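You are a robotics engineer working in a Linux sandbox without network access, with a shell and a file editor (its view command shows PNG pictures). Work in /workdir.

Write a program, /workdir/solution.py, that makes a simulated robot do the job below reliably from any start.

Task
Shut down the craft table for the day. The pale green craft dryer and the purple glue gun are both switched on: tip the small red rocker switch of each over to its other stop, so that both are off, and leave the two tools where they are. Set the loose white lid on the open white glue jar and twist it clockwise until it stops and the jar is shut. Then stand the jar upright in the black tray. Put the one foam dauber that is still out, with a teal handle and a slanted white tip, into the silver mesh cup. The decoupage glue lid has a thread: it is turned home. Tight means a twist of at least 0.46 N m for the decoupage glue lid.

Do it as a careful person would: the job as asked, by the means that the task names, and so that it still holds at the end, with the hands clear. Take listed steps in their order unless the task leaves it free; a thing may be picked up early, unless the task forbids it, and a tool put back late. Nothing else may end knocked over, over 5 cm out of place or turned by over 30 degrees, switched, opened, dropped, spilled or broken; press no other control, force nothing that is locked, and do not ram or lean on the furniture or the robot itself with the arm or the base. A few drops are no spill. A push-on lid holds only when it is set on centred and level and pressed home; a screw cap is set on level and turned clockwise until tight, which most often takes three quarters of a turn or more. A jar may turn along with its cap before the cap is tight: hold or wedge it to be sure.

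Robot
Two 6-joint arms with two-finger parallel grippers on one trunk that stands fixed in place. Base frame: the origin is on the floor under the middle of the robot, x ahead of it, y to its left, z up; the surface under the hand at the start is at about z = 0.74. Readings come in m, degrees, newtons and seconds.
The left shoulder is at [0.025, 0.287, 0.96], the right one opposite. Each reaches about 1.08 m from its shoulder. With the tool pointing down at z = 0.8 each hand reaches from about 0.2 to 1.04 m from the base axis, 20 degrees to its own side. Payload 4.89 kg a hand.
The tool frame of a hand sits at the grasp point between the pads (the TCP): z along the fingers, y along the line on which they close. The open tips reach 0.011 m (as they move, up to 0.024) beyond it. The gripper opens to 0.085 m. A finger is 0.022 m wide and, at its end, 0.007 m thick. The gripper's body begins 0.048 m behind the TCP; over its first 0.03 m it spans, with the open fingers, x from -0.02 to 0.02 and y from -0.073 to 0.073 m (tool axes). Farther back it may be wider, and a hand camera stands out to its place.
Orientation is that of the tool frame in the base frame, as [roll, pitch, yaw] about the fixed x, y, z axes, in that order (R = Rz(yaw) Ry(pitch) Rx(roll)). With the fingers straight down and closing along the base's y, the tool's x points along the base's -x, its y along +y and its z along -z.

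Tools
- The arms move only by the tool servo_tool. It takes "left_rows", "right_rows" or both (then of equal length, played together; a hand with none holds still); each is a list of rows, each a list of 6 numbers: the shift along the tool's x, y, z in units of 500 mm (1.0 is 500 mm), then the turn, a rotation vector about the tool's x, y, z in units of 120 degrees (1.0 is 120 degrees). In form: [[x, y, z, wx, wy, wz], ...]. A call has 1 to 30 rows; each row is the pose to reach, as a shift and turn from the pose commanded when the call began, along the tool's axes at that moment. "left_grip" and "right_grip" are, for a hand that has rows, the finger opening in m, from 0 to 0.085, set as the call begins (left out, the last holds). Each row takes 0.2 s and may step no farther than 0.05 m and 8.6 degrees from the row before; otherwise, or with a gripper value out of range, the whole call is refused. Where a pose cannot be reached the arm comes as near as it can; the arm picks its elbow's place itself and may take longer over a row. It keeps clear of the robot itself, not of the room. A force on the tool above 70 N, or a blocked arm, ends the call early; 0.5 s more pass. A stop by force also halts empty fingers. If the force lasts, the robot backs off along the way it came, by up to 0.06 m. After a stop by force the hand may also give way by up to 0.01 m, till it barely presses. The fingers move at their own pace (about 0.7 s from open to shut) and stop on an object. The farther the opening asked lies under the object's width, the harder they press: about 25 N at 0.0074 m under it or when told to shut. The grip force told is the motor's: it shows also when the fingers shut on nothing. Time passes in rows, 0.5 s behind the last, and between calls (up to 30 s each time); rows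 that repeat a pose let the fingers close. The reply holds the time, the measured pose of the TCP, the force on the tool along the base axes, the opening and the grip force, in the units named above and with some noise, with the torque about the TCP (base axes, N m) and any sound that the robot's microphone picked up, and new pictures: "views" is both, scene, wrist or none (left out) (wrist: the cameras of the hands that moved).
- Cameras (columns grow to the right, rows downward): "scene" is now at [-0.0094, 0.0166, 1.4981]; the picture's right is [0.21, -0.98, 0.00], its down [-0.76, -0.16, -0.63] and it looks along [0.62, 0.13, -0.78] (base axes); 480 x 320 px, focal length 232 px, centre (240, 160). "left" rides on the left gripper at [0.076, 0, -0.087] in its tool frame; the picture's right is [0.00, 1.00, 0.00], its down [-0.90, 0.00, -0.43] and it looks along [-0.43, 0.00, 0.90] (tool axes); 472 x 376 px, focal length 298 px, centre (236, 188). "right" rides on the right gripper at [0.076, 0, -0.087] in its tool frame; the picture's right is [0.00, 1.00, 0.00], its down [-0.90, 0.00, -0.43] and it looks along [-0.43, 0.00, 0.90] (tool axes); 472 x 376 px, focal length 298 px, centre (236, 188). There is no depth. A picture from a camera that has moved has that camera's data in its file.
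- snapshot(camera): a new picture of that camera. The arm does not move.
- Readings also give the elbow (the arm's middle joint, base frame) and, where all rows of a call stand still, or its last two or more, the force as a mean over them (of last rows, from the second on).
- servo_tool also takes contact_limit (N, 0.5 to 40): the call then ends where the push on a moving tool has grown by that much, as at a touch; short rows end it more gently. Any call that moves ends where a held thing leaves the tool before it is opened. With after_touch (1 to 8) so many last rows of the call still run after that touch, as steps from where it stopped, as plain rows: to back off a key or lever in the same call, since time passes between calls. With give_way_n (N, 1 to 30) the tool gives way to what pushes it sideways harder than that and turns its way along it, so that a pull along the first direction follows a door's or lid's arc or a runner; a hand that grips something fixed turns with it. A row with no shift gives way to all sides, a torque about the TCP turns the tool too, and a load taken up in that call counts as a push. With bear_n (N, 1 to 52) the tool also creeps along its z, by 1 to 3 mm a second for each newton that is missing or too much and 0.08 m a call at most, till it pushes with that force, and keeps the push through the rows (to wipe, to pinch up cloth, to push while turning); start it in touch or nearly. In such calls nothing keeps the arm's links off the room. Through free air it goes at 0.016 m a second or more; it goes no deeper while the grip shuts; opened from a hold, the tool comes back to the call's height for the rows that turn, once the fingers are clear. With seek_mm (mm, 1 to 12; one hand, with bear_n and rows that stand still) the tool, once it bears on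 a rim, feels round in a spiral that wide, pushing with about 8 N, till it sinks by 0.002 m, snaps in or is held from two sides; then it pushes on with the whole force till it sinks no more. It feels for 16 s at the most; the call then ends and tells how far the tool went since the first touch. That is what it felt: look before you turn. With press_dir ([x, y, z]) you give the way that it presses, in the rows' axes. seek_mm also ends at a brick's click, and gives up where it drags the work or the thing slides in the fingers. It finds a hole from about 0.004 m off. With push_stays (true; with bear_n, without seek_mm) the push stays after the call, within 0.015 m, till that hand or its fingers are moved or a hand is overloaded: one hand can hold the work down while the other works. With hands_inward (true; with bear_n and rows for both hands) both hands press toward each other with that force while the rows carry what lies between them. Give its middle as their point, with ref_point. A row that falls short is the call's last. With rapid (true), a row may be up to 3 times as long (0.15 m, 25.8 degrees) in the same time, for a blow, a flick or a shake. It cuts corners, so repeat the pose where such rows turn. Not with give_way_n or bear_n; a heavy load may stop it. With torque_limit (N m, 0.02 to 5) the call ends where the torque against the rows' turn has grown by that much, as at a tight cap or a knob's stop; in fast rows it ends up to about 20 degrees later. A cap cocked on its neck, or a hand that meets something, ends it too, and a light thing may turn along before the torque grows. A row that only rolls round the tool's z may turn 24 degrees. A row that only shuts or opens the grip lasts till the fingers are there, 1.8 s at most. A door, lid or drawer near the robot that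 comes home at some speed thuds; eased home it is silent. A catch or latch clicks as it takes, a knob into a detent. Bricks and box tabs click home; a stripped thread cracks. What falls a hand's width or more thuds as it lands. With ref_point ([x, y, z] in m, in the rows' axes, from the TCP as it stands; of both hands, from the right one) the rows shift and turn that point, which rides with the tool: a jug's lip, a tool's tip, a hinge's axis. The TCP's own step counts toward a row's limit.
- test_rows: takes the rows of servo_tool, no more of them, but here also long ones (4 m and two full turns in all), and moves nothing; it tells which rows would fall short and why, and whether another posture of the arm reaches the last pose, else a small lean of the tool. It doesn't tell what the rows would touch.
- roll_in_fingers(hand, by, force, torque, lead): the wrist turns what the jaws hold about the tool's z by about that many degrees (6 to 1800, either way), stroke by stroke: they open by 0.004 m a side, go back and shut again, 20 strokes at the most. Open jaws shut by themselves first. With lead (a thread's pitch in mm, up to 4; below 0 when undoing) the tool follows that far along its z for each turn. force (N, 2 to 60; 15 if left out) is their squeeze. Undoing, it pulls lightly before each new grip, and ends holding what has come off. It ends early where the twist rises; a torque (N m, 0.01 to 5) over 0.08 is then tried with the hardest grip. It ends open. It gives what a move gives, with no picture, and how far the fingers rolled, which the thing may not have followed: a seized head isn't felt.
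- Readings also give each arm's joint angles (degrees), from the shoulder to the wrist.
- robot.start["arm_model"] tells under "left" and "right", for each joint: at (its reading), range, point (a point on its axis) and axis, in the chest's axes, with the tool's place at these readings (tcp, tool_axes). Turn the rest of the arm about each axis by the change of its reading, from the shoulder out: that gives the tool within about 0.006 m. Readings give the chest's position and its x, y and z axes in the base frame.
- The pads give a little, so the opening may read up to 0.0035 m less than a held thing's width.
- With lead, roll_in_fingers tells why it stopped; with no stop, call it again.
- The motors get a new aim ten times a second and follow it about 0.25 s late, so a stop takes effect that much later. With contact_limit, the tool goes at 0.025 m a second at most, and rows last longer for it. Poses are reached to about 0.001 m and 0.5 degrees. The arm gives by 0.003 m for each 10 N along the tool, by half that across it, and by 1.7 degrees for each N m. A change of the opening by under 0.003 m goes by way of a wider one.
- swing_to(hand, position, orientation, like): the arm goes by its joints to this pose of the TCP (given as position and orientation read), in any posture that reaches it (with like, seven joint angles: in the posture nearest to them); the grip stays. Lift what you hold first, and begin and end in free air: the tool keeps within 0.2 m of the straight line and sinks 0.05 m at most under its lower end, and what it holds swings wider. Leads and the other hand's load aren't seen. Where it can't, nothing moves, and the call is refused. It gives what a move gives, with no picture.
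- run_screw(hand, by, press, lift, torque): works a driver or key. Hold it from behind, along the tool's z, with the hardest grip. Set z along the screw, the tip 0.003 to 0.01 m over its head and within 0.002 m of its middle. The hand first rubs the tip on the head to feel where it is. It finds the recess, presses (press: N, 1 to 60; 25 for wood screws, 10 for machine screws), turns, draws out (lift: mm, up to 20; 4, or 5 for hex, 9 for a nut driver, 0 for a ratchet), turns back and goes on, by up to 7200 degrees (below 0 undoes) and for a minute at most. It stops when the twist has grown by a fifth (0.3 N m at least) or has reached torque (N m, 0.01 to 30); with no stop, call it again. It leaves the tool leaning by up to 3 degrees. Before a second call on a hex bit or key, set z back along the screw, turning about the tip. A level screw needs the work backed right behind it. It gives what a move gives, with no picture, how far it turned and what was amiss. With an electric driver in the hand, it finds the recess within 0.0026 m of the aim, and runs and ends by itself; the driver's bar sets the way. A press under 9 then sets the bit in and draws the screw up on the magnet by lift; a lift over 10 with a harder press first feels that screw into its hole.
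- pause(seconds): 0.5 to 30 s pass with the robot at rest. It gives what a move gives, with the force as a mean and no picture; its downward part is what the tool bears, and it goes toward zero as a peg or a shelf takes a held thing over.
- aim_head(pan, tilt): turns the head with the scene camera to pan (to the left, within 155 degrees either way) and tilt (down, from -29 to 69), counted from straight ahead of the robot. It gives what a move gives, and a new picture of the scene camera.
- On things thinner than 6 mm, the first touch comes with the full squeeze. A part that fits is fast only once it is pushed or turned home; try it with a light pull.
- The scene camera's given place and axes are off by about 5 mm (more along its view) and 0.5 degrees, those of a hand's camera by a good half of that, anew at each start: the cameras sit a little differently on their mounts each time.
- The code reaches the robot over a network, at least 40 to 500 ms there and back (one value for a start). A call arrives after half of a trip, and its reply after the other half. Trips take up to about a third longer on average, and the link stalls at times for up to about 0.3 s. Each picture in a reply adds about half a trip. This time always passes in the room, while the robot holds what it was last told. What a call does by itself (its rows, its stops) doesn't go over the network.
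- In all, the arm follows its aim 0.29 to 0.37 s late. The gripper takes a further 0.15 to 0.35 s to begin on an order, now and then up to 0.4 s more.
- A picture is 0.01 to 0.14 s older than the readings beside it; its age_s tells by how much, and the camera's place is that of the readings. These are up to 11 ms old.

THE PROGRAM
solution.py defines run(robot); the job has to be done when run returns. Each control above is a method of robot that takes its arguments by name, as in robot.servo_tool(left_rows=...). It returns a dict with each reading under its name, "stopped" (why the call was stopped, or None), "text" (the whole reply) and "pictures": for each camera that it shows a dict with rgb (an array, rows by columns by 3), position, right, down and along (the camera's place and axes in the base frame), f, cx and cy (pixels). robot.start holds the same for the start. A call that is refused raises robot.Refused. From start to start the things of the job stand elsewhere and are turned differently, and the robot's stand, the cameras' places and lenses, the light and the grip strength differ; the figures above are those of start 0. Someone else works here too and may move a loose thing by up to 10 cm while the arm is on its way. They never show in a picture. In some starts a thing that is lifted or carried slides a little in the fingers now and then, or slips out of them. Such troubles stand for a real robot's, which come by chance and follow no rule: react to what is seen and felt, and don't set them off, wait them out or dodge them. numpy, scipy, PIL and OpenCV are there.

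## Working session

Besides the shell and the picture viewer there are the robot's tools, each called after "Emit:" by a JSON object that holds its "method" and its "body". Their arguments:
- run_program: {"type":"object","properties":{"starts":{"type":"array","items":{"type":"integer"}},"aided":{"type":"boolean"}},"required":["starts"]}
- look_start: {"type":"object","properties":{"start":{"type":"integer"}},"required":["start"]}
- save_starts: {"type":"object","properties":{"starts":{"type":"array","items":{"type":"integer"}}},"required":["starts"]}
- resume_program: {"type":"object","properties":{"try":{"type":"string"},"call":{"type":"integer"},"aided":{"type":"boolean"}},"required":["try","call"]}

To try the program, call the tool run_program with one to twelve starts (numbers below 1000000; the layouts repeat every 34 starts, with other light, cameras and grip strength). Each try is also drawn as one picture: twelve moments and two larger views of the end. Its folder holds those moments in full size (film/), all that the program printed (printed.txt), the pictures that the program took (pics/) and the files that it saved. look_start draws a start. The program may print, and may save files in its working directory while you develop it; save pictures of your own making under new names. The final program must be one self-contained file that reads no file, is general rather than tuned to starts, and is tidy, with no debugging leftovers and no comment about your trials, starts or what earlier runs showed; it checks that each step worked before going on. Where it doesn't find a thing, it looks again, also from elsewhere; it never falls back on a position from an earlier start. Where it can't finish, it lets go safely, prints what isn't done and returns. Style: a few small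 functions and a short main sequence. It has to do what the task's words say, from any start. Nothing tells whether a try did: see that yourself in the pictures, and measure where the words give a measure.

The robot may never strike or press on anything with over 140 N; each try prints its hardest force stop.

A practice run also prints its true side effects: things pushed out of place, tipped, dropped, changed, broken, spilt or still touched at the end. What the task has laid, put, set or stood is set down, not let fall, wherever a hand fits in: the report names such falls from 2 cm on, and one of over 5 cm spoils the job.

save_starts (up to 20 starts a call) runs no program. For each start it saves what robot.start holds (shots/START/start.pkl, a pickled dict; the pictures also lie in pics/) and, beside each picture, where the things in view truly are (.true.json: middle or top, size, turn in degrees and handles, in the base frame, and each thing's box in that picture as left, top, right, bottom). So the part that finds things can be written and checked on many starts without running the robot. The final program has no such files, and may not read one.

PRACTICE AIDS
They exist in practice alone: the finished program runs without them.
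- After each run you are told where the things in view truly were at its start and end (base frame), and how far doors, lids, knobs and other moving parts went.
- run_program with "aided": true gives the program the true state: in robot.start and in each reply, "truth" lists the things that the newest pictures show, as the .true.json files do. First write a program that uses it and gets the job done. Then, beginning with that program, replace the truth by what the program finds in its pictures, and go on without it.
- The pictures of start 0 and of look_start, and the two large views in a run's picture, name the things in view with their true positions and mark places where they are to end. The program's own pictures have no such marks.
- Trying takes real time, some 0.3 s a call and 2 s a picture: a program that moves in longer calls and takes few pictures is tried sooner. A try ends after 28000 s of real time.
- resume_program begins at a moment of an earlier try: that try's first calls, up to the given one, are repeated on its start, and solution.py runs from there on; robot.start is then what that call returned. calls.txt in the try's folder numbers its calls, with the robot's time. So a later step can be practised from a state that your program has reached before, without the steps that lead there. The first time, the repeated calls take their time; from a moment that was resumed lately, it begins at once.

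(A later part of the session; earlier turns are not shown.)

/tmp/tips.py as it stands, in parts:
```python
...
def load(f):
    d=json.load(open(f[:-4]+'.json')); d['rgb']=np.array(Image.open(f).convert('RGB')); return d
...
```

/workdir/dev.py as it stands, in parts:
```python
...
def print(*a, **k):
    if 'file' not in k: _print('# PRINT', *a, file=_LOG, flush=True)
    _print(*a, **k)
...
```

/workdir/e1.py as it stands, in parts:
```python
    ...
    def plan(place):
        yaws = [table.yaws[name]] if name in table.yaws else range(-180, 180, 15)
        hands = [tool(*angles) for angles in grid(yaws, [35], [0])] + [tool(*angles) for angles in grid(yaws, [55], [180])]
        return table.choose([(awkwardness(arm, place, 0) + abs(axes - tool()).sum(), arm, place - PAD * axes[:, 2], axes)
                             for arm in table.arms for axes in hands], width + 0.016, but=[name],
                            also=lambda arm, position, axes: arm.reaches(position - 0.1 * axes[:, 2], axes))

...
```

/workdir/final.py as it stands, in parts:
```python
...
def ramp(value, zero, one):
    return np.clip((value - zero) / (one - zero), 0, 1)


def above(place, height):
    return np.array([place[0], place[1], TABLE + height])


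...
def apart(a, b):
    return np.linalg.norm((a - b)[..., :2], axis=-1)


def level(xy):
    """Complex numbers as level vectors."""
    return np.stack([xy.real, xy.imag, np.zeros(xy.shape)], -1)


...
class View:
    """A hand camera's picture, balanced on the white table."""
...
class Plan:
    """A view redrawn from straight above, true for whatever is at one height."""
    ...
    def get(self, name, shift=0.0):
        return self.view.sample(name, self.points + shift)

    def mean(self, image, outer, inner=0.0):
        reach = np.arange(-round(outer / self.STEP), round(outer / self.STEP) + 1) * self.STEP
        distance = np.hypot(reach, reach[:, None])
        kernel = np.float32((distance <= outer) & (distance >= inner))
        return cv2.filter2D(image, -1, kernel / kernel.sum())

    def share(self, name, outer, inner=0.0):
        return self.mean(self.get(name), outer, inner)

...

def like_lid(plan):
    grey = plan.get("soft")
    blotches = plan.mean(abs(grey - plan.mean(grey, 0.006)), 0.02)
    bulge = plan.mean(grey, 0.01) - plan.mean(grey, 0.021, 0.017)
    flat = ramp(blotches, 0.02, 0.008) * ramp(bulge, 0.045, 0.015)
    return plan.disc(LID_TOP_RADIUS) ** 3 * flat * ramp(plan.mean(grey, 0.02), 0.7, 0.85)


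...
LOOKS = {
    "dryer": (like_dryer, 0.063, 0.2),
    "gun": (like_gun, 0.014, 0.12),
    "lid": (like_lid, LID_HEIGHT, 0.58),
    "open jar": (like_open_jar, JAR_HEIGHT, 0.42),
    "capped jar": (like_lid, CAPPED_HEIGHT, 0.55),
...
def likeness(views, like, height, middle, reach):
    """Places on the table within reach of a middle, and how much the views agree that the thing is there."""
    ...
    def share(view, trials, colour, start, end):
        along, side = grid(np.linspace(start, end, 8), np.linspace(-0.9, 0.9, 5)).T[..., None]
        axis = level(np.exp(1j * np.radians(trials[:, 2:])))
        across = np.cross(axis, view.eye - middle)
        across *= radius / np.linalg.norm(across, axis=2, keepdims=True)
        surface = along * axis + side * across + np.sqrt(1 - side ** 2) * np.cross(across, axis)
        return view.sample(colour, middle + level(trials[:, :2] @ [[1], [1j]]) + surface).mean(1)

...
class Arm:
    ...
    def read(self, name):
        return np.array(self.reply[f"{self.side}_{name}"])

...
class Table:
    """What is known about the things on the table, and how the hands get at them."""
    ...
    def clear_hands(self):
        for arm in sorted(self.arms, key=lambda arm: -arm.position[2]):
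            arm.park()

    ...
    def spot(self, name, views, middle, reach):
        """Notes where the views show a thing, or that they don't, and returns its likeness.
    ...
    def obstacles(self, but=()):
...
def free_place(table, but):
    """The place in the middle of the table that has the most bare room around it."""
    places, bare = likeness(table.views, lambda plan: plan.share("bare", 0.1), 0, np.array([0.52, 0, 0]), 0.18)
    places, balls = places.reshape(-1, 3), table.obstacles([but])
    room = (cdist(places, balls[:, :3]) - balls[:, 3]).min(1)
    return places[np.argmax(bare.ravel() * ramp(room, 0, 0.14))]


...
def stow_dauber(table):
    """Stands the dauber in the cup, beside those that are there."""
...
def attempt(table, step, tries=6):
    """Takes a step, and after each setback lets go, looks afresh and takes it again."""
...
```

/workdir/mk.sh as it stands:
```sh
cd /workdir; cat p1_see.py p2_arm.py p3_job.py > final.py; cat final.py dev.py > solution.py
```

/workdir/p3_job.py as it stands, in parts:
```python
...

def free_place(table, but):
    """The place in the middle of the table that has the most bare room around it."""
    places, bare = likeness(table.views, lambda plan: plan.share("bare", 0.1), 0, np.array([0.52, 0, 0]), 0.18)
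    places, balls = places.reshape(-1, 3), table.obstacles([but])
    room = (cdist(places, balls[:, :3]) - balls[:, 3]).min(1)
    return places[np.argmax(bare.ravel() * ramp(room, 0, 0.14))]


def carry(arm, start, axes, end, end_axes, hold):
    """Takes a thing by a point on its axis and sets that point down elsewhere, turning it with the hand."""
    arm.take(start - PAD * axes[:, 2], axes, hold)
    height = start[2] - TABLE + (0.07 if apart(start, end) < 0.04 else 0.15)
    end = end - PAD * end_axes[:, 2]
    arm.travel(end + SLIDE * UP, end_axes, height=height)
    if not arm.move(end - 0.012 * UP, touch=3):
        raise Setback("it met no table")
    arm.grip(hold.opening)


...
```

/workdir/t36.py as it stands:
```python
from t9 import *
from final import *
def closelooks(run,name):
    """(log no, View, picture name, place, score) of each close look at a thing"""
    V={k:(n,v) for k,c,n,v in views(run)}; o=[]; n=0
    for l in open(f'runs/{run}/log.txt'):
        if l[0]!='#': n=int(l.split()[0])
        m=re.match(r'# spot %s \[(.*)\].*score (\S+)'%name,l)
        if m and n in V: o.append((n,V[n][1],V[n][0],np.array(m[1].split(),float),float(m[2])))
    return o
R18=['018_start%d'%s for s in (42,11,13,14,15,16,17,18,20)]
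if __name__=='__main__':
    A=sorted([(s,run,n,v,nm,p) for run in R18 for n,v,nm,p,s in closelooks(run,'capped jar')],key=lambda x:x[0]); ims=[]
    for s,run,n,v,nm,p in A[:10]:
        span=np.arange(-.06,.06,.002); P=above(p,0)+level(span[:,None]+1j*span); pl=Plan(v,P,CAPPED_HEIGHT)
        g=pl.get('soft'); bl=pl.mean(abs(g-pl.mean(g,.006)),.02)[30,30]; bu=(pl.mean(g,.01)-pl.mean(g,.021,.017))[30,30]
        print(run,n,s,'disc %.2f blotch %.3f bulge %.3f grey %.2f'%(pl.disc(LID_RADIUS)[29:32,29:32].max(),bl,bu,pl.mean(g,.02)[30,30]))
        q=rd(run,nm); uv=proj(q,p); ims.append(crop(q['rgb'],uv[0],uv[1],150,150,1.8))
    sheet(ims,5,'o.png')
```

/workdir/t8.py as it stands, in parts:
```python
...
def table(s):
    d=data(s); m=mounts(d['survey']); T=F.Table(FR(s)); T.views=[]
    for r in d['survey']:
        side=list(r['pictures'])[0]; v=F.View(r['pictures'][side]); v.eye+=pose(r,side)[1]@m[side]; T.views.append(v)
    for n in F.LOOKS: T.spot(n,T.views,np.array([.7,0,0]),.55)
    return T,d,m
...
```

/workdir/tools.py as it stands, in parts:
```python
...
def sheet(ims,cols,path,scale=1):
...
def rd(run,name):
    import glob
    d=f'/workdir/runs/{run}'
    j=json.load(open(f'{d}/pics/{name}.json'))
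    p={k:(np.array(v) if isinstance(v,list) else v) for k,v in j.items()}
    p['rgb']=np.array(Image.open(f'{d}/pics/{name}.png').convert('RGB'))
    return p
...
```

```bash
cd /workdir; sed -n 140,160p runs/035_start320/log.txt | grep -v survey| sed 's/  */ /g' | cut -c1-190; echo ......; sed -n 522,740p runs/035_start320/log.txt | grep -v survey | grep -v "spot .* None" | sed 's/  */ /g' | cut -c1-150
```

```text
# spot dauber [ 0.4975 -0.3781 0.766 ] score 0.65
# spot upturned lid [ 0.777 -0.1668 0.755 ] score 0.89
# spot lying jar None score 0.38
# spot lying dauber None score 0.65
# choose right [ 0.777 -0.1668 0.768 ] yaw/lean/roll 0 0 0 cpu 0.0
109 r move<travel<approach<stand_up<set_lid [ 0.7964 -0.1653 0.9698] F [ 0.1 -1.4 0.3] Tz -0.01 w 0.0856 0.1 
110 r move<travel<approach<stand_up<set_lid [ 0.7955 -0.1673 0.8794] F [0. 0.4 0.6] Tz -0.02 w 0.0856 0.0 
111 r look<approach<stand_up<set_lid [ 0.7954 -0.1669 0.8796] F [-0.2 -0.1 -1. ] Tz 0.0 w 0.0856 0.0 
# spot upturned lid [ 0.7782 -0.1679 0.755 ] score 0.84
# choose right [0.456 0.168 0.764] yaw/lean/roll 135 55 180 cpu 0.0
112 r move<settle<take<carry<stand_up<set_lid [ 0.7782 -0.1687 0.7682] F [-0.2 -0.4 -0.5] Tz -0.01 w 0.0704 0.1 
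113 r grip<take<carry<stand_up<set_lid [ 0.7781 -0.1685 0.7685] F [-0.2 -0.1 -0.8] Tz -0.01 w 0.0496 36.5 
114 r move<travel<carry<stand_up<set_lid [ 0.7781 -0.1709 0.9072] F [-0.6 -0.8 -0.3] Tz 0.01 w 0.0496 36.6 
115 r move<travel<carry<stand_up<set_lid [0.4536 0.1683 0.9078] F [0.2 0.3 0.4] Tz 0.03 w 0.0496 36.5 
116 r move<travel<carry<stand_up<set_lid [0.4552 0.1679 0.8182] F [ 0.1 0.8 -0.7] Tz -0.03 w 0.0496 36.7 
117 r move<carry<stand_up<set_lid [0.4562 0.1684 0.7804] F [ 0.5 -0.2 0.6] Tz 0.01 w 0.0496 36.8 stopped in row 12 (right hand): the force on the tool changed by as much as was asked; the co
118 r grip<carry<stand_up<set_lid [0.4562 0.1684 0.7804] F [0.4 0. 0.9] Tz -0.03 w 0.0709 0.1 
119 r move<settle<take<carry<stand_up<set_lid [0.4539 0.1708 0.7713] F [-0.6 0. 0.1] Tz 0.0 w 0.0709 0.0 stopped in row 6 (right hand): the force on the tool changed by as much as was asked;
# PRINT Setback: something is in the hand's way
......
404 r grip<stow_jar [ 0.3254 -0.1658 0.8182] F [-0.1 0.1 -0.3] Tz -0.02 w 0.0801 0.1 
405 r move<stow_jar [ 0.3246 -0.165 0.9802] F [-0.1 -0.1 -0.1] Tz -0.01 w 0.0801 0.0 
406 r look<stow_jar [ 0.3247 -0.165 0.9801] F [-0.5 -0.4 -0.3] Tz -0.01 w 0.0801 0.0 
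# spot capped jar [ 0.3263 -0.1651 0.841 ] score 0.84
407 r move<travel<park<stow_jar [ 0.3249 -0.1652 0.9706] F [-0.2 0. -0.6] Tz 0.03 w 0.0801 0.0 
408 r move<travel<park<stow_jar [ 0.3585 -0.4198 1.1 ] F [ 0. -0.6 -0.2] Tz -0.04 w 0.0849 0.0 
409 l move<travel<approach<look_into_cup<stow_dauber [0.8181 0.1876 0.968 ] F [-0.5 -0.3 0.3] Tz -0.02 w 0.0854 0.0 
410 l look<approach<look_into_cup<stow_dauber [0.8183 0.1877 0.9682] F [-0.2 -0.5 0. ] Tz 0.0 w 0.0854 0.1 
# spot cup [0.8181 0.1884 0.843 ] score 0.77
# choose left [0.8365 0.1767 0.8368] yaw/lean/roll 0 10 17 cpu 0.3
# choose left [ 0.4976 -0.3802 0.8328] yaw/lean/roll -15 10 17 cpu 0.0
411 l move<travel<approach<fetch_dauber<stow_dauber [ 0.4396 -0.3348 0.972 ] F [0.5 0. 0.1] Tz -0.01 w 0.0854 0.1 
412 l move<travel<approach<fetch_dauber<stow_dauber [ 0.4398 -0.3342 0.97 ] F [-0.4 0.3 0.7] Tz -0.05 w 0.0854 0.1 
413 l move<travel<approach<fetch_dauber<stow_dauber [ 0.4398 -0.3342 0.9701] F [-0.2 -0.3 -0.6] Tz 0.03 w 0.0854 0.0 
414 l move<travel<approach<fetch_dauber<stow_dauber [ 0.4398 -0.3342 0.9701] F [0.2 0.4 0.3] Tz -0.01 w 0.0854 0.0 
415 l move<travel<approach<fetch_dauber<stow_dauber [ 0.4398 -0.3342 0.9701] F [0. 0.9 0.1] Tz -0.01 w 0.0854 0.1 
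# PRINT Setback: the left arm fell short
# spot dryer [ 0.8941 -0.277 0.803 ] 7 score 0.68
# spot gun [ 0.9686 -0.0563 0.754 ] -1 score 0.5
# spot capped jar [ 0.3272 -0.1662 0.841 ] score 0.94
# spot cup [0.8188 0.1902 0.843 ] score 0.78
# spot blue tub [0.9145 0.1467 0.78 ] score 0.91
# spot dauber [ 0.4973 -0.3779 0.766 ] score 0.65
# choose right [ 0.4973 -0.3779 0.828 ] yaw/lean/roll 15 0 0 cpu 0.0
448 r move<travel<approach<move_to_middle<stow_dauber [ 0.4383 -0.3928 0.9696] F [0. 0.6 0. ] Tz -0.01 w 0.0849 0.1 
449 r move<travel<approach<move_to_middle<stow_dauber [ 0.4391 -0.3952 0.9273] F [-0.7 0.3 -0.2] Tz 0.02 w 0.0853 0.1 
450 r look<approach<move_to_middle<stow_dauber [ 0.4391 -0.3952 0.9275] F [0.7 0.2 0.2] Tz -0.03 w 0.0853 0.0 
# spot dauber [ 0.4991 -0.3788 0.766 ] score 0.44
451 r move<move_to_middle<stow_dauber [ 0.5004 -0.3791 0.8873] F [ 0.1 -0.2 -0.2] Tz 0.01 w 0.0853 0.0 
452 r move<settle<take<carry<move_to_middle<stow_dauber [ 0.4988 -0.3782 0.8285] F [-0.3 0.7 -0.2] Tz 0.01 w 0.0599 0.0 
453 r grip<take<carry<move_to_middle<stow_dauber [ 0.4989 -0.3782 0.829 ] F [0.1 0.3 0.2] Tz 0.01 w 0.0131 6.2 
454 r move<travel<carry<move_to_middle<stow_dauber [ 0.4996 -0.3784 0.9678] F [-0.6 0.1 -1.1] Tz 0.0 w 0.0131 6.0 
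455 r move<travel<carry<move_to_middle<stow_dauber [ 0.4994 -0.378 0.9679] F [-0.9 -0.1 -1. ] Tz -0.01 w 0.0131 6.4 
# SABOTAGE stow_dauber 14.533687455607465
456 r travel<carry<move_to_middle<stow_dauber [ 0.4994 -0.3781 0.9679] F [ 0.2 -0.7 -0.6] Tz 0.0 w 0.0852 0.0 heard: thud 
457 r travel<carry<move_to_middle<stow_dauber [ 0.5137 -0.3749 1.0252] F [0.4 0.3 0.5] Tz 0.01 w 0.0852 0.0 
458 r travel<carry<move_to_middle<stow_dauber [ 0.5145 -0.375 1.0255] F [0.2 0.9 0.2] Tz 0.0 w 0.0 30.3 
459 r move<travel<carry<move_to_middle<stow_dauber [ 0.5147 -0.3747 1.0257] F [-1.1 -0.7 -0.7] Tz 0.02 w 0.0 29.8 
# PRINT Setback: it slipped out of the fingers
# spot dryer [ 0.8941 -0.2772 0.803 ] 7 score 0.71
# spot gun [ 0.9686 -0.056 0.754 ] -1 score 0.72
# spot capped jar [ 0.3258 -0.1668 0.841 ] score 0.89
# spot cup [0.8182 0.1882 0.843 ] score 0.77
# spot blue tub [0.9104 0.1476 0.78 ] score 0.91
# spot dauber [ 0.4083 -0.3005 0.766 ] score 0.78
# spot lying dauber [ 0.4042 -0.2953 0.7555] -69 score 0.82
# choose right [ 0.4042 -0.2953 0.768 ] yaw/lean/roll -69 0 0 cpu 0.0
493 r move<travel<approach<stand_up<stow_dauber [ 0.4118 -0.3143 0.9713] F [ 0.2 0. -0.4] Tz -0.01 w 0.0852 0.0 
494 r move<travel<approach<stand_up<stow_dauber [ 0.4119 -0.3135 0.8781] F [-0.9 0.7 -0.3] Tz 0.03 w 0.0852 0.0 
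495 r look<approach<stand_up<stow_dauber [ 0.4118 -0.3135 0.8781] F [ 0.4 -0.6 -0.2] Tz 0.0 w 0.0852 0.1 
# spot lying dauber [ 0.4041 -0.2952 0.7555] -69 score 0.84
# choose right [ 0.58 -0.132 0.764] yaw/lean/roll 165 55 180 cpu 0.0
496 r move<settle<take<carry<stand_up<stow_dauber [ 0.4047 -0.2942 0.7688] F [ 0.6 -0.4 0.4] Tz -0.01 w 0.0552 0.0 
497 r move<settle<take<carry<stand_up<stow_dauber [ 0.4052 -0.2956 0.7689] F [0.2 0.6 0. ] Tz 0.04 w 0.0552 0.0 
498 r move<settle<take<carry<stand_up<stow_dauber [ 0.4052 -0.2956 0.7689] F [-0.2 0. -0.3] Tz -0.03 w 0.0552 0.1 
499 r grip<take<carry<stand_up<stow_dauber [ 0.4053 -0.2957 0.7678] F [ 0.5 -1.2 0. ] Tz -0.02 w 0.0306 36.8 
500 r move<travel<carry<stand_up<stow_dauber [ 0.4036 -0.297 0.9077] F [-1. 0.2 0.2] Tz 0.02 w 0.0306 36.6 
501 r move<travel<carry<stand_up<stow_dauber [ 0.5786 -0.1322 0.9091] F [ 0.1 -0.7 -0.1] Tz -0.01 w 0.0306 36.5 
502 r move<travel<carry<stand_up<stow_dauber [ 0.5805 -0.1308 0.817 ] F [ 0.7 0.1 -0.9] Tz 0.0 w 0.0306 36.5 
503 r move<carry<stand_up<stow_dauber [ 0.5804 -0.1312 0.7677] F [-0.1 -0.5 0.6] Tz 0.05 w 0.0306 36.5 stopped in row 15 (right hand): the force on th
504 r grip<carry<stand_up<stow_dauber [ 0.5803 -0.1312 0.7677] F [ 0.5 0.2 -0.3] Tz -0.01 w 0.055 0.0 
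505 r move<settle<take<carry<stand_up<stow_dauber [ 0.5735 -0.1298 0.7653] F [-0.3 -0.4 0.5] Tz 0.01 w 0.055 0.1 
506 r grip<take<carry<stand_up<stow_dauber [ 0.5733 -0.1299 0.7656] F [-0.7 -0.6 1.3] Tz 0.0 w 0.0313 36.8 
507 r move<travel<carry<stand_up<stow_dauber [ 0.5745 -0.13 0.8268] F [-0.1 0.4 -0.5] Tz 0.03 w 0.0313 36.9 
508 r move<travel<carry<stand_up<stow_dauber [ 0.5891 -0.1339 0.8275] F [ 0.3 0.6 -0.2] Tz -0.03 w 0.0306 37.1 
509 r move<travel<carry<stand_up<stow_dauber [ 0.5888 -0.1349 0.8173] F [ 0.4 -0.3 0.6] Tz 0.02 w 0.0306 36.7 
510 r move<carry<stand_up<stow_dauber [ 0.5886 -0.1334 0.7677] F [0.6 0.5 0.1] Tz -0.03 w 0.0306 36.9 stopped in row 15 (right hand): the force on the
511 r grip<carry<stand_up<stow_dauber [ 0.5885 -0.1334 0.7678] F [ 0.6 -0.2 -0.2] Tz 0.02 w 0.0556 0.0 
512 r grip<stand_up<stow_dauber [ 0.5885 -0.1334 0.7677] F [-0.3 -0.6 0. ] Tz -0.04 w 0.0852 0.0 
513 r move<stand_up<stow_dauber [ 0.5885 -0.1327 0.889 ] F [-0.3 -0.1 0.8] Tz 0.0 w 0.0852 0.0 
# spot dryer [ 0.8943 -0.2775 0.803 ] 7 score 0.74
# spot gun [ 0.9687 -0.0558 0.754 ] -1 score 0.71
# spot capped jar [ 0.3259 -0.1661 0.841 ] score 0.77
# spot cup [0.8187 0.1891 0.843 ] score 0.74
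# spot blue tub [0.9103 0.1476 0.78 ] score 0.91
# spot dauber [ 0.5798 -0.1323 0.766 ] score 0.61
546 l move<travel<approach<look_into_cup<stow_dauber [0.8193 0.1925 0.9666] F [-0.1 0.5 0. ] Tz 0.05 w 0.0854 0.0 
547 l look<approach<look_into_cup<stow_dauber [0.8193 0.1921 0.9671] F [-0.7 0.1 -0.2] Tz 0.01 w 0.0854 0.1 
# spot cup [0.818 0.1885 0.843 ] score 0.78
# choose left [0.8363 0.1728 0.837 ] yaw/lean/roll -35 0 0 cpu 0.1
# choose left [ 0.5837 -0.1331 0.833 ] yaw/lean/roll -5 0 0 cpu 0.0
548 l move<travel<approach<fetch_dauber<stow_dauber [ 0.5235 -0.1296 0.9744] F [0.1 0.5 0.3] Tz -0.02 w 0.0854 0.1 
549 l move<travel<approach<fetch_dauber<stow_dauber [ 0.5228 -0.1284 0.8963] F [ 0.3 -0.5 1.1] Tz -0.01 w 0.0854 0.1 
550 l look<approach<fetch_dauber<stow_dauber [ 0.5229 -0.1284 0.8966] F [-0.2 -0.5 0.2] Tz -0.03 w 0.0854 0.0 
# spot dauber [ 0.5787 -0.1298 0.766 ] score 0.55
551 l move<fetch_dauber<stow_dauber [ 0.5848 -0.1301 0.882 ] F [-0.1 -0.4 -0.2] Tz 0.04 w 0.0854 0.0 
552 l move<settle<take<fetch_dauber<stow_dauber [ 0.5819 -0.1304 0.8329] F [ 0.2 0.3 -0.1] Tz -0.01 w 0.0604 0.0 
553 l grip<take<fetch_dauber<stow_dauber [ 0.5819 -0.1304 0.8332] F [-0.2 -0.2 0.3] Tz 0.01 w 0.0131 5.2 
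554 l move<travel<stow_dauber [ 0.581 -0.129 0.97 ] F [ 0.4 -0.1 -0.5] Tz 0.0 w 0.0131 4.8 
555 l move<travel<stow_dauber [0.8377 0.1726 0.9781] F [-0.3 0.3 0.5] Tz -0.02 w 0.0131 4.9 
556 l move<travel<stow_dauber [0.8369 0.1734 0.9621] F [-0.5 -0.5 1.6] Tz 0.01 w 0.0131 5.2 
557 l look<stow_dauber [0.8369 0.1734 0.9622] F [ 0.7 0. -0.2] Tz -0.01 w 0.0131 5.4 
# spot cup [0.8186 0.1888 0.843 ] score 0.53
558 l move<lower_into_cup<stow_dauber [0.836 0.1725 0.9471] F [-0.1 -0.4 -1. ] Tz -0.03 w 0.0131 4.8 
559 l move<lower_into_cup<stow_dauber [0.8348 0.1721 0.8374] F [ 0.1 -0.5 0.5] Tz -0.01 w 0.0131 5.0 
560 l grip<lower_into_cup<stow_dauber [0.8347 0.1721 0.8374] F [-0.3 -0.2 -0.8] Tz -0.02 w 0.0344 0.1 
561 l move<lower_into_cup<stow_dauber [0.8359 0.173 0.8778] F [ 0.1 -1. -0.6] Tz -0.03 w 0.0344 0.0 
562 l grip<lower_into_cup<stow_dauber [0.8358 0.1729 0.8776] F [0.4 0.2 0.4] Tz 0.0 w 0.0 27.4 
563 l move<lower_into_cup<stow_dauber [0.8375 0.1719 0.9621] F [ 0.1 -0.5 0.9] Tz 0.02 w 0.0 27.1 
564 l look<stow_dauber [0.8376 0.172 0.962 ] F [ 0.1 -0.3 0.3] Tz -0.01 w 0.0 27.4 
565 l move<travel<park<stow_dauber [0.8375 0.172 0.9699] F [ 0.6 -0.1 -0.6] Tz 0.05 w 0.0 26.8 
566 l move<travel<park<stow_dauber [0.3578 0.42 1.0994] F [ 0.2 -0.6 -0.3] Tz 0.01 w 0.0854 0.1 
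# PRINT All done.
```

```bash
cd /workdir; ls *.py /tmp/*.py; ls runs/035_start320 runs/035_start320/pics | head -30; cat /tmp/mont2.py; ls runs | wc -l
```

```text
/tmp/mont.py
/tmp/mont2.py
/tmp/p3_old.py
/tmp/slide.py
/tmp/tips.py
arm.py
base.py
d1.py
d2.py
d3.py
d4.py
d5.py
d6.py
dev.py
e1.py
e10.py
e11.py
e12.py
e13.py
e2.py
e3.py
e4.py
e5.py
e6.py
e7.py
e8.py
e9.py
ed.py
exp.py
final.py
final_before_askew.py
final_run023.py
final_run024.py
final_run026.py
geo.py
p1_see.py
p2_arm.py
p3_job.py
see.py
sm.py
solution.py
t1.py
t10.py
t11.py
t12.py
t13.py
t14.py
t15.py
t16.py
t17.py
t18.py
t19.py
t2.py
t20.py
t21.py
t22.py
t23.py
t24.py
t25.py
t26.py
t27.py
t28.py
t29.py
t3.py
t30.py
t31.py
t32.py
t33.py
t34.py
t35.py
t36.py
t37.py
t38.py
t39.py
t4.py
t40.py
t41.py
t42.py
t43.py
t44.py
t45.py
t46.py
t47.py
t48.py
t49.py
t5.py
t50.py
t51.py
t52.py
t53.py
t54.py
t6.py
t7.py
t8.py
t9.py
tools.py
x1.py
runs/035_start320:
calls.txt
film
film.png
log.txt
pics
printed.txt
solution.py

runs/035_start320/pics:
000_left.json
000_left.png
000_right.json
000_right.png
000_scene.json
000_scene.png
005_left.json
005_left.png
007_left.json
007_left.png
010_left.json
010_left.png
013_left.json
013_left.png
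015_left.json
015_left.png
018_left.json
018_left.png
020_left.json
020_left.png
import glob,os
from PIL import Image, ImageDraw
def mont(files,out,cols=5,s=0.62):
    W,H=int(472*s),int(376*s)
    rows=(len(files)+cols-1)//cols
    M=Image.new('RGB',(W*cols,H*rows))
    for i,f in enumerate(files):
        im=Image.open(f).convert('RGB').resize((W,H),Image.LANCZOS)
        ImageDraw.Draw(im).text((3,3),f.split('/')[1][4:]+' '+os.path.basename(f),fill=(255,255,0))
        M.paste(im,(W*(i%cols),H*(i//cols)))
    M.save(out)
P=lambda n,r='024':sorted(glob.glob(f'runs/{r}_start{n}/pics/*.png'))
if __name__=='__main__':
    S=list(range(202,236,3))
    for n in (205,223,229): print(n,[os.path.basename(x)[:-4] for x in P(n)[17:]])
    fs=[]
    for g in (S[:6],S[6:]):
        fs+=[P(n)[{205:-20,229:-22}.get(n,-5)] for n in g]
        fs+=[P(n)[-1] for n in g]
    mont(fs,'/tmp/m5.png',6,0.62)
    p=P(223); mont(p[17:21]+p[33:39],'/tmp/m6.png',4,0.9)
    p=P(229); mont(p[-21:-18]+p[-4:]+P(205)[-19:-18]+P(205)[-4:],'/tmp/m7.png',4,0.8)
148
```

```bash
cd /workdir; cat tools.py | head -60; echo ----; cat t54.py; echo ----; cat t53.py | head -50; cat runs/035_start320/pics/005_left.json; ls shots | head -50; nproc
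```

```text
import pickle, json, numpy as np, cv2
from PIL import Image
def load(s): return pickle.load(open(f'/workdir/shots/{s}/start.pkl','rb'))
def truth(s):
    d={}
    for c in ('scene','left','right'):
        for t in json.load(open(f'/workdir/shots/{s}/pics/000_{c}.true.json'))['things']:
            n=t['name']+('_top' if 'top' in t else '')
            d.setdefault(n,t)
    return d
def sheet(ims,cols,path,scale=1):
    h=max(i.shape[0] for i in ims); w=max(i.shape[1] for i in ims)
    rows=(len(ims)+cols-1)//cols
    S=np.zeros((rows*h,cols*w,3),np.uint8)
    for k,i in enumerate(ims):
        if i.ndim==2: i=np.dstack([i]*3)
        S[k//cols*h:k//cols*h+i.shape[0],k%cols*w:k%cols*w+i.shape[1]]=i
    if scale!=1: S=cv2.resize(S,None,fx=scale,fy=scale,interpolation=cv2.INTER_CUBIC)
    Image.fromarray(S).save(path)
def rd(run,name):
    import glob
    d=f'/workdir/runs/{run}'
    j=json.load(open(f'{d}/pics/{name}.json'))
    p={k:(np.array(v) if isinstance(v,list) else v) for k,v in j.items()}
    p['rgb']=np.array(Image.open(f'{d}/pics/{name}.png').convert('RGB'))
    return p
def crop(im,cx,cy,w,h,s):
    M=np.array([[s,0,-(cx-w/2)*s],[0,s,-(cy-h/2)*s]],float)
    return cv2.warpAffine(im,M,(int(w*s),int(h*s)),flags=cv2.INTER_CUBIC)
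def proj(p,X):
    d=np.array(X,float)-p['position']; z=d@p['along']
    return np.stack([p['cx']+p['f']*(d@p['right'])/z,p['cy']+p['f']*(d@p['down'])/z],-1)
def runsheet(run,cols,path,pick=None,scale=1):
    import glob,os
    f=sorted(glob.glob(glob.glob(f'/workdir/runs/{run}*')[0]+'/pics/*.png'))
    f=[x for x in f if '/000_' not in x]
    if pick is not None: f=[f[i] for i in pick if i<len(f)] if not isinstance(pick,slice) else f[pick]
    ims=[]
    for x in f:
        im=np.array(Image.open(x).convert('RGB'))
        cv2.putText(im,os.path.basename(x)[:-4],(5,20),0,0.6,(255,255,0),2); ims.append(im)
    sheet(ims,cols,path,scale); print(len(f))
def ortho(p,O,U,V,ur,vr,res=0.0004,grid=0.01):
    us=np.arange(ur[0],ur[1],res); vs=np.arange(vr[1],vr[0],-res)
    X=np.array(O)+us[None,:,None]*np.array(U)+vs[:,None,None]*np.array(V)
    uv=proj(p,X).astype(np.float32)
    im=cv2.remap(p['rgb'],uv[...,0]-0.5,uv[...,1]-0.5,cv2.INTER_CUBIC)
    im=np.clip(255*(im/255.)**0.7,0,255).astype(np.uint8)
    ov=im.copy()
    for u in np.arange(np.ceil(ur[0]/grid),ur[1]/grid):
        x=int((u*grid-ur[0])/res); cv2.line(ov,(x,0),(x,im.shape[0]),(0,255,255) if u else (255,255,0),1)
        if u%2==0: cv2.putText(im,'%d'%round(u*grid*1000),(x-8,12),0,0.4,(255,255,0),1)
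    for v in np.arange(np.ceil(vr[0]/grid),vr[1]/grid):
        y=int((vr[1]-v*grid)/res); cv2.line(ov,(0,y),(im.shape[1],y),(0,255,255) if v else (255,255,0),1)
        if v%2==0: cv2.putText(im,'%d'%round(v*grid*1000),(0,y+4),0,0.4,(255,255,0),1)
    return cv2.addWeighted(im,0.75,ov,0.25,0)
def TT(rs):
    d={}
    for r in rs:
        for t in r.get('truth',[]):
----
from t36 import *
A=sorted(closelooks('022_start69','capped jar'),key=lambda x:x[-1]); ims=[]
for n,v,nm,p,s in A[:3]:
    span=np.arange(-.06,.06,.002); P=above(p,0)+level(span[:,None]+1j*span); pl=Plan(v,P,CAPPED_HEIGHT)
    g=pl.get('soft'); bl=pl.mean(abs(g-pl.mean(g,.006)),.02)[30,30]; bu=(pl.mean(g,.01)-pl.mean(g,.021,.017))[30,30]
    print(n,s,'disc %.2f blotch %.3f bulge %.3f grey %.2f'%(pl.disc(LID_TOP_RADIUS)[29:32,29:32].max(),bl,bu,pl.mean(g,.02)[30,30]))
    q=rd('022_start69',nm); uv=proj(q,p); ims.append(crop(q['rgb'],uv[0],uv[1],160,160,2))
sheet(ims,3,'o.png')
----
from t36 import *
ims=[]
for run in sys.argv[1:]:
    L=[x for x in looks(run) if 'stow_dauber' in x[2]]; c=closelooks(run,'cup')[-1][3]
    for k,s,ch,n in (L[0],L[-1]):
        q=rd(run,n); uv=proj(q,c-.02*UP); ims.append(crop(q['rgb'],uv[0],uv[1],170,170,1.8))
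sheet(ims,4,'o.png')
{"position": [0.2526, 0.3296, 1.1456], "right": [-0.0017, 1.0, 0.003], "down": [0.7614, -0.0006, 0.6483], "along": [0.6483, 0.0034, -0.7614], "f": 298.0, "cx": 236.0, "cy": 188.0, "age_s": 0.039}0
1
10
11
12
13
14
15
16
17
18
19
2
20
21
22
23
3
4
5
6
7
8
9
2
```

```bash
cd /workdir; cat t36.py; cat > t55.py <<'EOF'
import sys,glob,os,pickle
from tools import *
from final import *
import final
def survey_table(run):
    fs=sorted(os.path.basename(f)[:-4] for f in glob.glob(f'runs/{run}/pics/*.png') if '/000_' not in f)[:14]
    t=Table.__new__(Table); t.views=[View(rd(run,n)) for n in fs]; t.places={}; t.yaws={}
    for name in list(LOOKS)[:9]: t.spot(name,t.views,np.array([.7,0,0]),.55)
    t.places.pop('capped jar',None)
    return t
if __name__=='__main__':
    for run in sys.argv[1:]:
        t=survey_table(run)
        p=free_place(t,'lid')
        print(run,p[:2].round(3),'to tape %.3f'%apart(p,np.array([.42,.1,0])),flush=True)
EOF
time python3 t55.py $(ls runs | grep "^026_")
```

```text
from t9 import *
from final import *
def closelooks(run,name):
    """(log no, View, picture name, place, score) of each close look at a thing"""
    V={k:(n,v) for k,c,n,v in views(run)}; o=[]; n=0
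    for l in open(f'runs/{run}/log.txt'):
        if l[0]!='#': n=int(l.split()[0])
        m=re.match(r'# spot %s \[(.*)\].*score (\S+)'%name,l)
        if m and n in V: o.append((n,V[n][1],V[n][0],np.array(m[1].split(),float),float(m[2])))
    return o
R18=['018_start%d'%s for s in (42,11,13,14,15,16,17,18,20)]
if __name__=='__main__':
    A=sorted([(s,run,n,v,nm,p) for run in R18 for n,v,nm,p,s in closelooks(run,'capped jar')],key=lambda x:x[0]); ims=[]
    for s,run,n,v,nm,p in A[:10]:
        span=np.arange(-.06,.06,.002); P=above(p,0)+level(span[:,None]+1j*span); pl=Plan(v,P,CAPPED_HEIGHT)
        g=pl.get('soft'); bl=pl.mean(abs(g-pl.mean(g,.006)),.02)[30,30]; bu=(pl.mean(g,.01)-pl.mean(g,.021,.017))[30,30]
        print(run,n,s,'disc %.2f blotch %.3f bulge %.3f grey %.2f'%(pl.disc(LID_RADIUS)[29:32,29:32].max(),bl,bu,pl.mean(g,.02)[30,30]))
        q=rd(run,nm); uv=proj(q,p); ims.append(crop(q['rgb'],uv[0],uv[1],150,150,1.8))
    sheet(ims,5,'o.png')
026_start306 [0.354 0.042] to tape 0.088
026_start309 [0.346 0.046] to tape 0.092
026_start311 [ 0.516 -0.066] to tape 0.192
026_start314 [0.352 0.044] to tape 0.088
026_start317 [0.51  0.118] to tape 0.092
026_start320 [0.342 0.02 ] to tape 0.112
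026_start323 [0.492 0.148] to tape 0.087
026_start326 [0.432 0.138] to tape 0.040
026_start329 [0.516 0.086] to tape 0.097
026_start331 [0.508 0.086] to tape 0.089
026_start333 [ 0.594 -0.138] to tape 0.295
026_start336 [ 0.584 -0.08 ] to tape 0.244
real	3m50.308s
user	4m23.182s
sys	0m9.506s
```

```bash
cd /workdir; cmp final.py solution.py && echo "solution is clean"; cat > t56.py <<'EOF'
from t55 import *
os.makedirs('/tmp/tabs',exist_ok=True)
for run in sys.argv[1:]:
    f=f'/tmp/tabs/{run}.pkl'
    if not os.path.exists(f):
        t=survey_table(run); pickle.dump((t.places,t.yaws),open(f,'wb'))
EOF
(python3 t56.py $(ls runs | grep "^026_" | head -6) & python3 t56.py $(ls runs | grep "^026_" | tail -6); wait); ls /tmp/tabs
```

```text
solution is clean
026_start306.pkl
026_start309.pkl
026_start311.pkl
026_start314.pkl
026_start317.pkl
026_start320.pkl
026_start323.pkl
026_start326.pkl
026_start329.pkl
026_start331.pkl
026_start333.pkl
026_start336.pkl
```

```bash
cd /workdir; cat > t57.py <<'EOF'
from t55 import *
def tab(run):
    fs=sorted(os.path.basename(f)[:-4] for f in glob.glob(f'runs/{run}/pics/*.png') if '/000_' not in f)[:14]
    t=Table.__new__(Table); t.views=[View(rd(run,n)) for n in fs]
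    t.places,t.yaws=pickle.load(open(f'/tmp/tabs/{run}.pkl','rb')); return t
def like_bare(plan):
    grey = plan.get("soft")
    return plan.get("bare") * ramp(abs(grey - plan.mean(grey, 0.01)), 0.03, 0.015)
def fp(table,but):
    span=np.arange(-0.3,0.3,Plan.STEP); places=above(np.array([0.52,0,0]),0)+level(span[:,None]+1j*span)
    tot=cnt=0
    for v in table.views:
        pl=Plan(v,places,0); seen=ramp(pl.share("clear",0.02),0.7,1)*ramp(apart(places,v.eye),0.55,0.4)
        tot=tot+seen*like_bare(pl); cnt=cnt+seen
    return places,tot/(cnt+1e-3)
if __name__=='__main__':
    ims=[]
    for run in sys.argv[1:]:
        t=tab(run); places,b=fp(t,'lid')
        im=np.dstack([np.uint8(255*b.clip(0,1))]*3)[::-1,::-1].copy()
        ims.append(im)
    sheet(ims,4,'/tmp/o.png')
EOF
python3 t57.py 026_start306 026_start309 026_start311 026_start317 026_start323 026_start326 026_start329 026_start333
```

```text
(no output)
```

View /tmp/o.png

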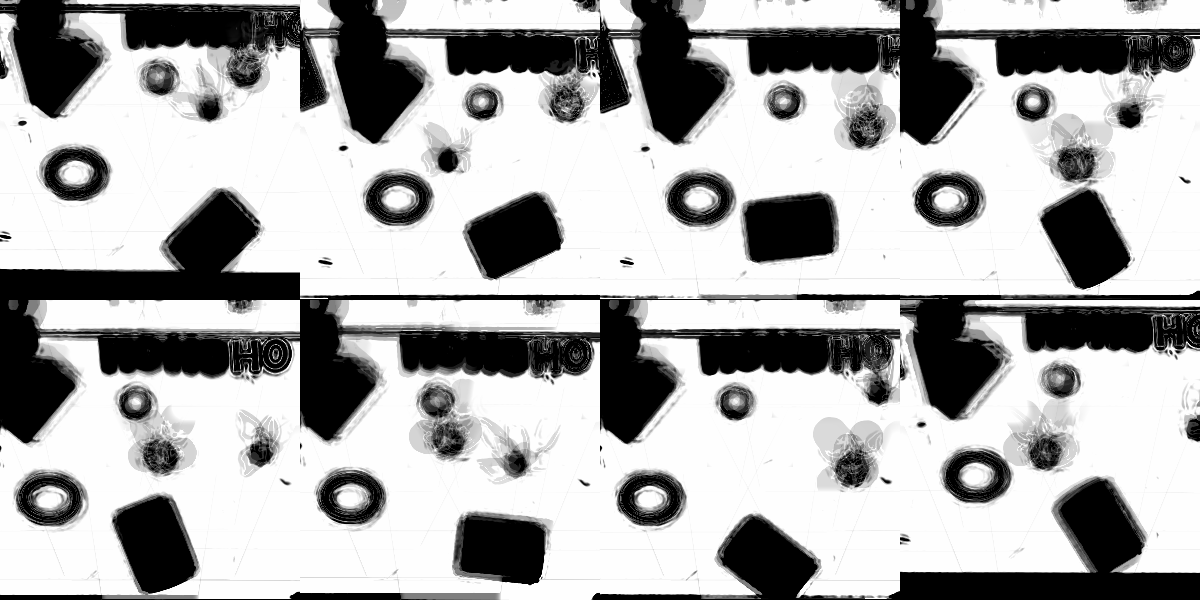

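```bash
cd /workdir; python3 - <<'EOF'
s=open('p1_see.py').read()
s=s.replace('''def like_lid(plan):
''','''def like_bare_table(plan):
    grey = plan.get("soft")
    return plan.get("bare") * ramp(abs(grey - plan.mean(grey, 0.01)), 0.03, 0.015)


def like_lid(plan):
''',1)
open('p1_see.py','w').write(s)
s=open('p3_job.py').read()
old=s[s.index("def free_place(table, but):"):s.index("def carry(")]
new='''def free_place(table, but):
    """The place in the middle of the table that has the most bare room around it, and more from tall things."""
    middle, balls = np.array([0.52, 0, 0]), table.obstacles([but])
    places, bare = likeness(table.views, like_bare_table, 0, middle, 0.3)
    from_any = ndimage.distance_transform_edt(ndimage.uniform_filter(bare, 10) > 0.55) * Plan.STEP
    central = apart(places, middle) < 0.18
    from_tall = (cdist(places[central], balls[:, :3]) - balls[:, 3]).min(1)
    return places[central][np.argmax(np.minimum(from_any[central], 0.6 * from_tall))]


'''
s=s.replace(old,new)
open('p3_job.py','w').write(s)
EOF
sh mk.sh; cp final.py solution.py
cat > t58.py <<'EOF'
from t57 import *
ims=[]
for run in sys.argv[1:]:
    t=tab(run); places,b=fp(t,'lid')
    im=np.dstack([np.uint8(255*b.clip(0,1))]*3).copy()
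    o=[]
    for but,col in (('lid',(255,0,0)),('dauber',(0,0,255))):
        p=free_place(t,but); o.append(p[:2].round(3))
        cv2.circle(im,(int((p[1]+.3)/.002),int((p[0]-.22)/.002)),20 if but=='lid' else 17,col,2)
    print(run,*o)
    ims.append(im[::-1,::-1].copy())
sheet(ims,4,'/tmp/o.png')
EOF
time python3 t58.py $(ls runs | grep "^026_")
```

```text
026_start306 [ 0.45  -0.006] [ 0.498 -0.028]
026_start309 [ 0.496 -0.136] [ 0.496 -0.1  ]
026_start311 [0.534 0.016] [0.534 0.016]
026_start314 [0.372 0.046] [0.372 0.046]
026_start317 [0.532 0.126] [0.532 0.126]
026_start320 [0.34 0.  ] [0.34 0.  ]
026_start323 [0.532 0.14 ] [ 0.592 -0.162]
026_start326 [0.356 0.07 ] [0.356 0.07 ]
026_start329 [0.478 0.046] [0.478 0.046]
026_start331 [0.534 0.084] [0.536 0.072]
026_start333 [ 0.628 -0.134] [ 0.606 -0.158]
026_start336 [0.586 0.066] [0.586 0.066]
real	0m14.060s
user	0m14.270s
sys	0m0.439s
```

View /tmp/o.png

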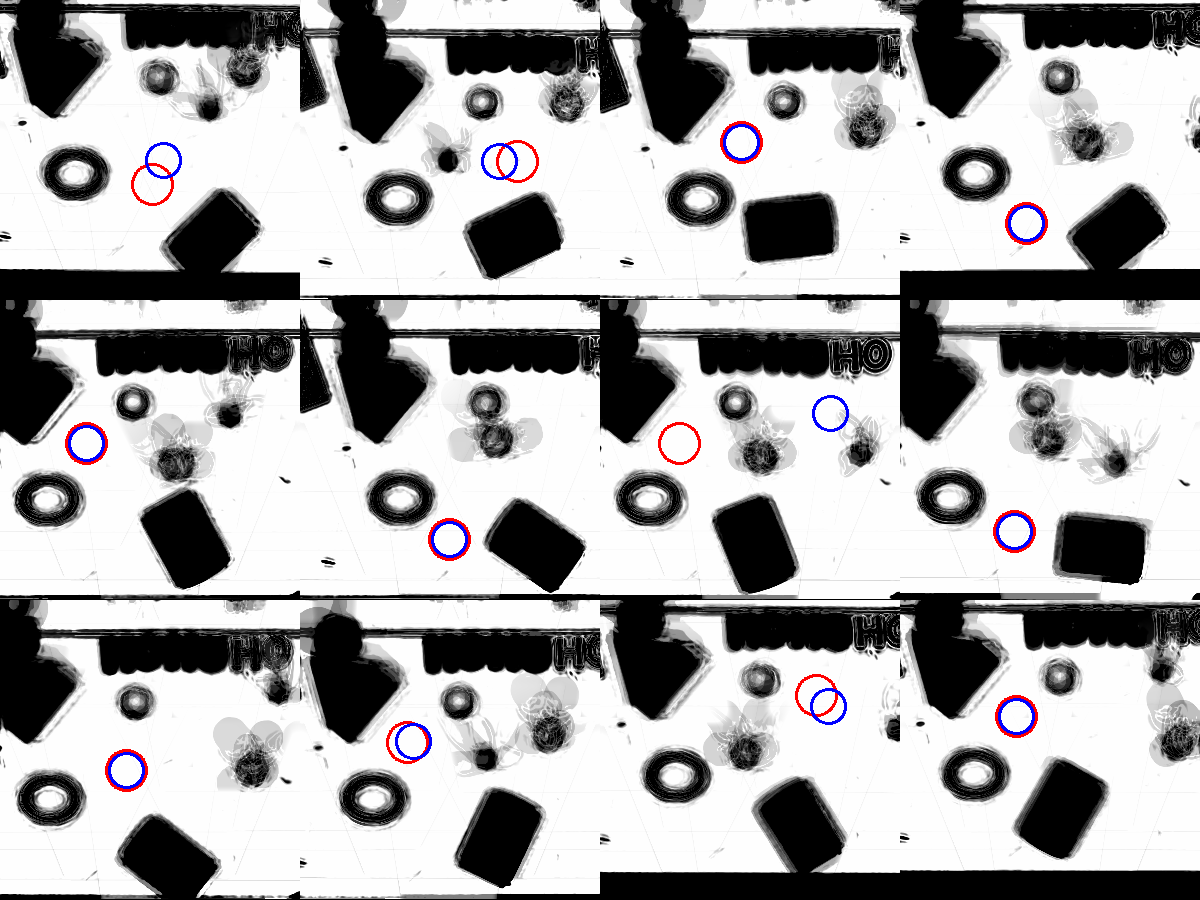

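```bash
cd /workdir; grep -n "SABOTAGE\|PRINT\|lying dauber \[" runs/034_start311/log.txt | cut -c1-140; L=$(grep -n "SABOTAGE stow_dauber" runs/034_start311/log.txt | cut -d: -f1); sed -n "$((L-2)),$((L+12))p" runs/034_start311/log.txt | sed 's/  */ /g' | cut -c1-130; head -3 runs/034_start311/calls.txt | cut -c1-200; wc -l runs/034_start311/calls.txt; grep -n "arm_model" d*.py exp.py | head
```

```text
1:# PRINT hook d2
91:# SABOTAGE set_lid -29.4338836499566
96:# PRINT Setback: it slipped out of the fingers
241:# SABOTAGE stow_jar -35
246:# PRINT Setback: it slipped out of the fingers
340:# SABOTAGE stow_dauber -9.316717449181118
345:# PRINT Setback: it slipped out of the fingers
389:# spot lying dauber [ 0.6408 -0.3475  0.7555] -175 score 0.8
390:# PRINT Setback: no hand can get there
433:# spot lying dauber [ 0.6383 -0.3399  0.7555] -184 score 0.84
434:# PRINT Setback: no hand can get there
476:# spot lying dauber [ 0.6411 -0.3476  0.7555] -174 score 0.85
477:# PRINT Setback: no hand can get there
520:# spot lying dauber [ 0.6382 -0.341   0.7555] -181 score 0.81
521:# PRINT Setback: no hand can get there
564:# spot lying dauber [ 0.6412 -0.3465  0.7555] -174 score 0.88
565:# PRINT Setback: no hand can get there
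566:# PRINT Not done: put the dauber into the cup
260 l move<travel<stow_dauber [ 0.5013 -0.3682 0.97 ] F [ 0.8 -0.4 0.3] Tz 0.02 w 0.0131 6.0 
261 l move<travel<stow_dauber [ 0.5014 -0.3686 0.9701] F [-0.3 0.2 -0.7] Tz -0.01 w 0.0131 4.9 
# SABOTAGE stow_dauber -9.316717449181118
262 l travel<stow_dauber [ 0.5014 -0.3685 0.9701] F [ 0.3 0.8 -0.5] Tz -0.01 w 0.0849 0.1 heard: thud 
263 l travel<stow_dauber [ 0.4999 -0.3494 1.0282] F [-0.5 -0.3 -0.4] Tz 0.02 w 0.0849 0.0 
264 l travel<stow_dauber [ 0.4998 -0.3494 1.028 ] F [-0.3 0. -0.1] Tz -0.05 w 0.0 33.3 
265 l move<travel<stow_dauber [ 0.4999 -0.3499 1.028 ] F [ 0.4 -0.1 0.6] Tz -0.03 w 0.0 33.0 
# PRINT Setback: it slipped out of the fingers
266 l move<travel<park<clear_hands<survey [ 0.5014 -0.3501 0.9697] F [ 0. 0.3 -0.4] Tz -0.01 w 0.0 32.4 
267 l move<travel<park<clear_hands<survey [0.3596 0.4231 1.0992] F [-0.3 0.5 0.7] Tz -0.01 w 0.0854 0.0 
268 l move<travel<survey [0.3153 0.3646 1.0795] F [-0.3 -0.1 -0.7] Tz 0.0 w 0.0854 0.0 
269 l look<survey [0.3153 0.3646 1.0795] F [ 0.2 -0.1 0. ] Tz 0.01 w 0.0854 0.1 
270 l move<travel<survey [0.3647 0.253 1.0785] F [ 0.3 -0.6 -0.2] Tz 0.03 w 0.0854 0.2 
271 l look<survey [0.3647 0.2531 1.0786] F [-0.3 0.4 -0.1] Tz -0.02 w 0.0854 0.0 
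272 l move<travel<survey [0.3153 0.1455 1.0811] F [ 0.1 1. -0.7] Tz 0.02 w 0.0854 0.1 
1 3.5 s servo_tool
2 5.4 s servo_tool
3 8.3 s servo_tool
420 runs/034_start311/calls.txt
```

```bash
cd /workdir; cat > d7.py <<'EOF'


# ---- practice only: goes straight to the dauber step, as after a setback
def run(robot):
    table = Table(robot)
    def step(table):
        table.setbacks = max(table.setbacks, 1)
        stow_dauber(table)
    print(attempt(table, step))
    table.clear_hands()
EOF
cat final.py dev.py d7.py > solution.py
```

```text
(no output)
```

Emit:
{"method": "resume_program", "body": {"try": "034_start311", "call": 267}}

```text
start 311: the program ran to its end; ended at 1153 s after 151 calls; force stops 0; side effects: none; picture: runs/036_start311/film.png
truly, at the start (base frame, m): craft dryer switch middle [0.896, -0.276, 0.801], turned to 10.0 degrees (shut -10.0, open 10.0); glue gun switch middle [0.969, -0.055, 0.753], turned to 10.0 degrees (shut -10.0, open 10.0); decoupage glue jar middle [0.554, -0.231, 0.788], turned -63.0 degrees; black drip tray top [0.361, -0.079, 0.743], turned 7.0 degrees; chisel foam dauber middle [0.502, -0.37, 0.76], turned 168.0 degrees; mesh pen cup middle [0.818, 0.189, 0.792], turned -90.0 degrees; chisel foam dauber head middle [0.505, -0.371, 0.803]; white o letter middle [0.714, -0.351, 0.743], turned -94.0 degrees; house-shaped wooden box middle [0.643, 0.161, 0.758], turned -130.0 degrees; red house plaque middle [0.639, 0.157, 0.749], turned -130.0 degrees; black candle holder middle [0.737, 0.17, 0.799], turned -90.0 degrees; white h letter middle [0.71, -0.291, 0.743], turned -87.0 degrees; masking tape roll middle [0.42, 0.1, 0.746], turned -90.0 degrees; decoupage glue lid middle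 [0.61, -0.07, 0.747], turned -90.0 degrees; round foam dauber head middle [0.802, 0.178, 0.804]; green o letter middle [0.71, -0.223, 0.743], turned -84.0 degrees
truly, at the end (base frame, m): glue gun switch middle [0.969, -0.055, 0.753], turned to -10.0 degrees (shut -10.0, open 10.0); decoupage glue jar middle [0.361, -0.08, 0.792], turned -56.0 degrees; black drip tray top [0.361, -0.079, 0.743], turned 7.0 degrees; chisel foam dauber middle [0.835, 0.173, 0.764], turned 96.0 degrees; mesh pen cup middle [0.821, 0.186, 0.792], turned -90.0 degrees; decoupage glue lid middle [0.361, -0.08, 0.836], turned -88.0 degrees
truly, parts that move: craft dryer switch turns from -10 (shut) to 10 (open) degrees: 10 at the start, -10 to 10 on the way, -10 at the end; glue gun switch turns from -10 (shut) to 10 (open) degrees: 10 at the start, -10 to 10 on the way, -10 at the end; glue stick in the gun slides from 0 (shut) to 48 (open) mm: 0 at the start, 0 to 0 on the way, 0 at the end; glue gun trigger turns from 0 (shut) to 16 (open) degrees: -0 at the start, -0 to -0 on the way, -0 at the end
Setback: it slipped out of the fingers
True
```

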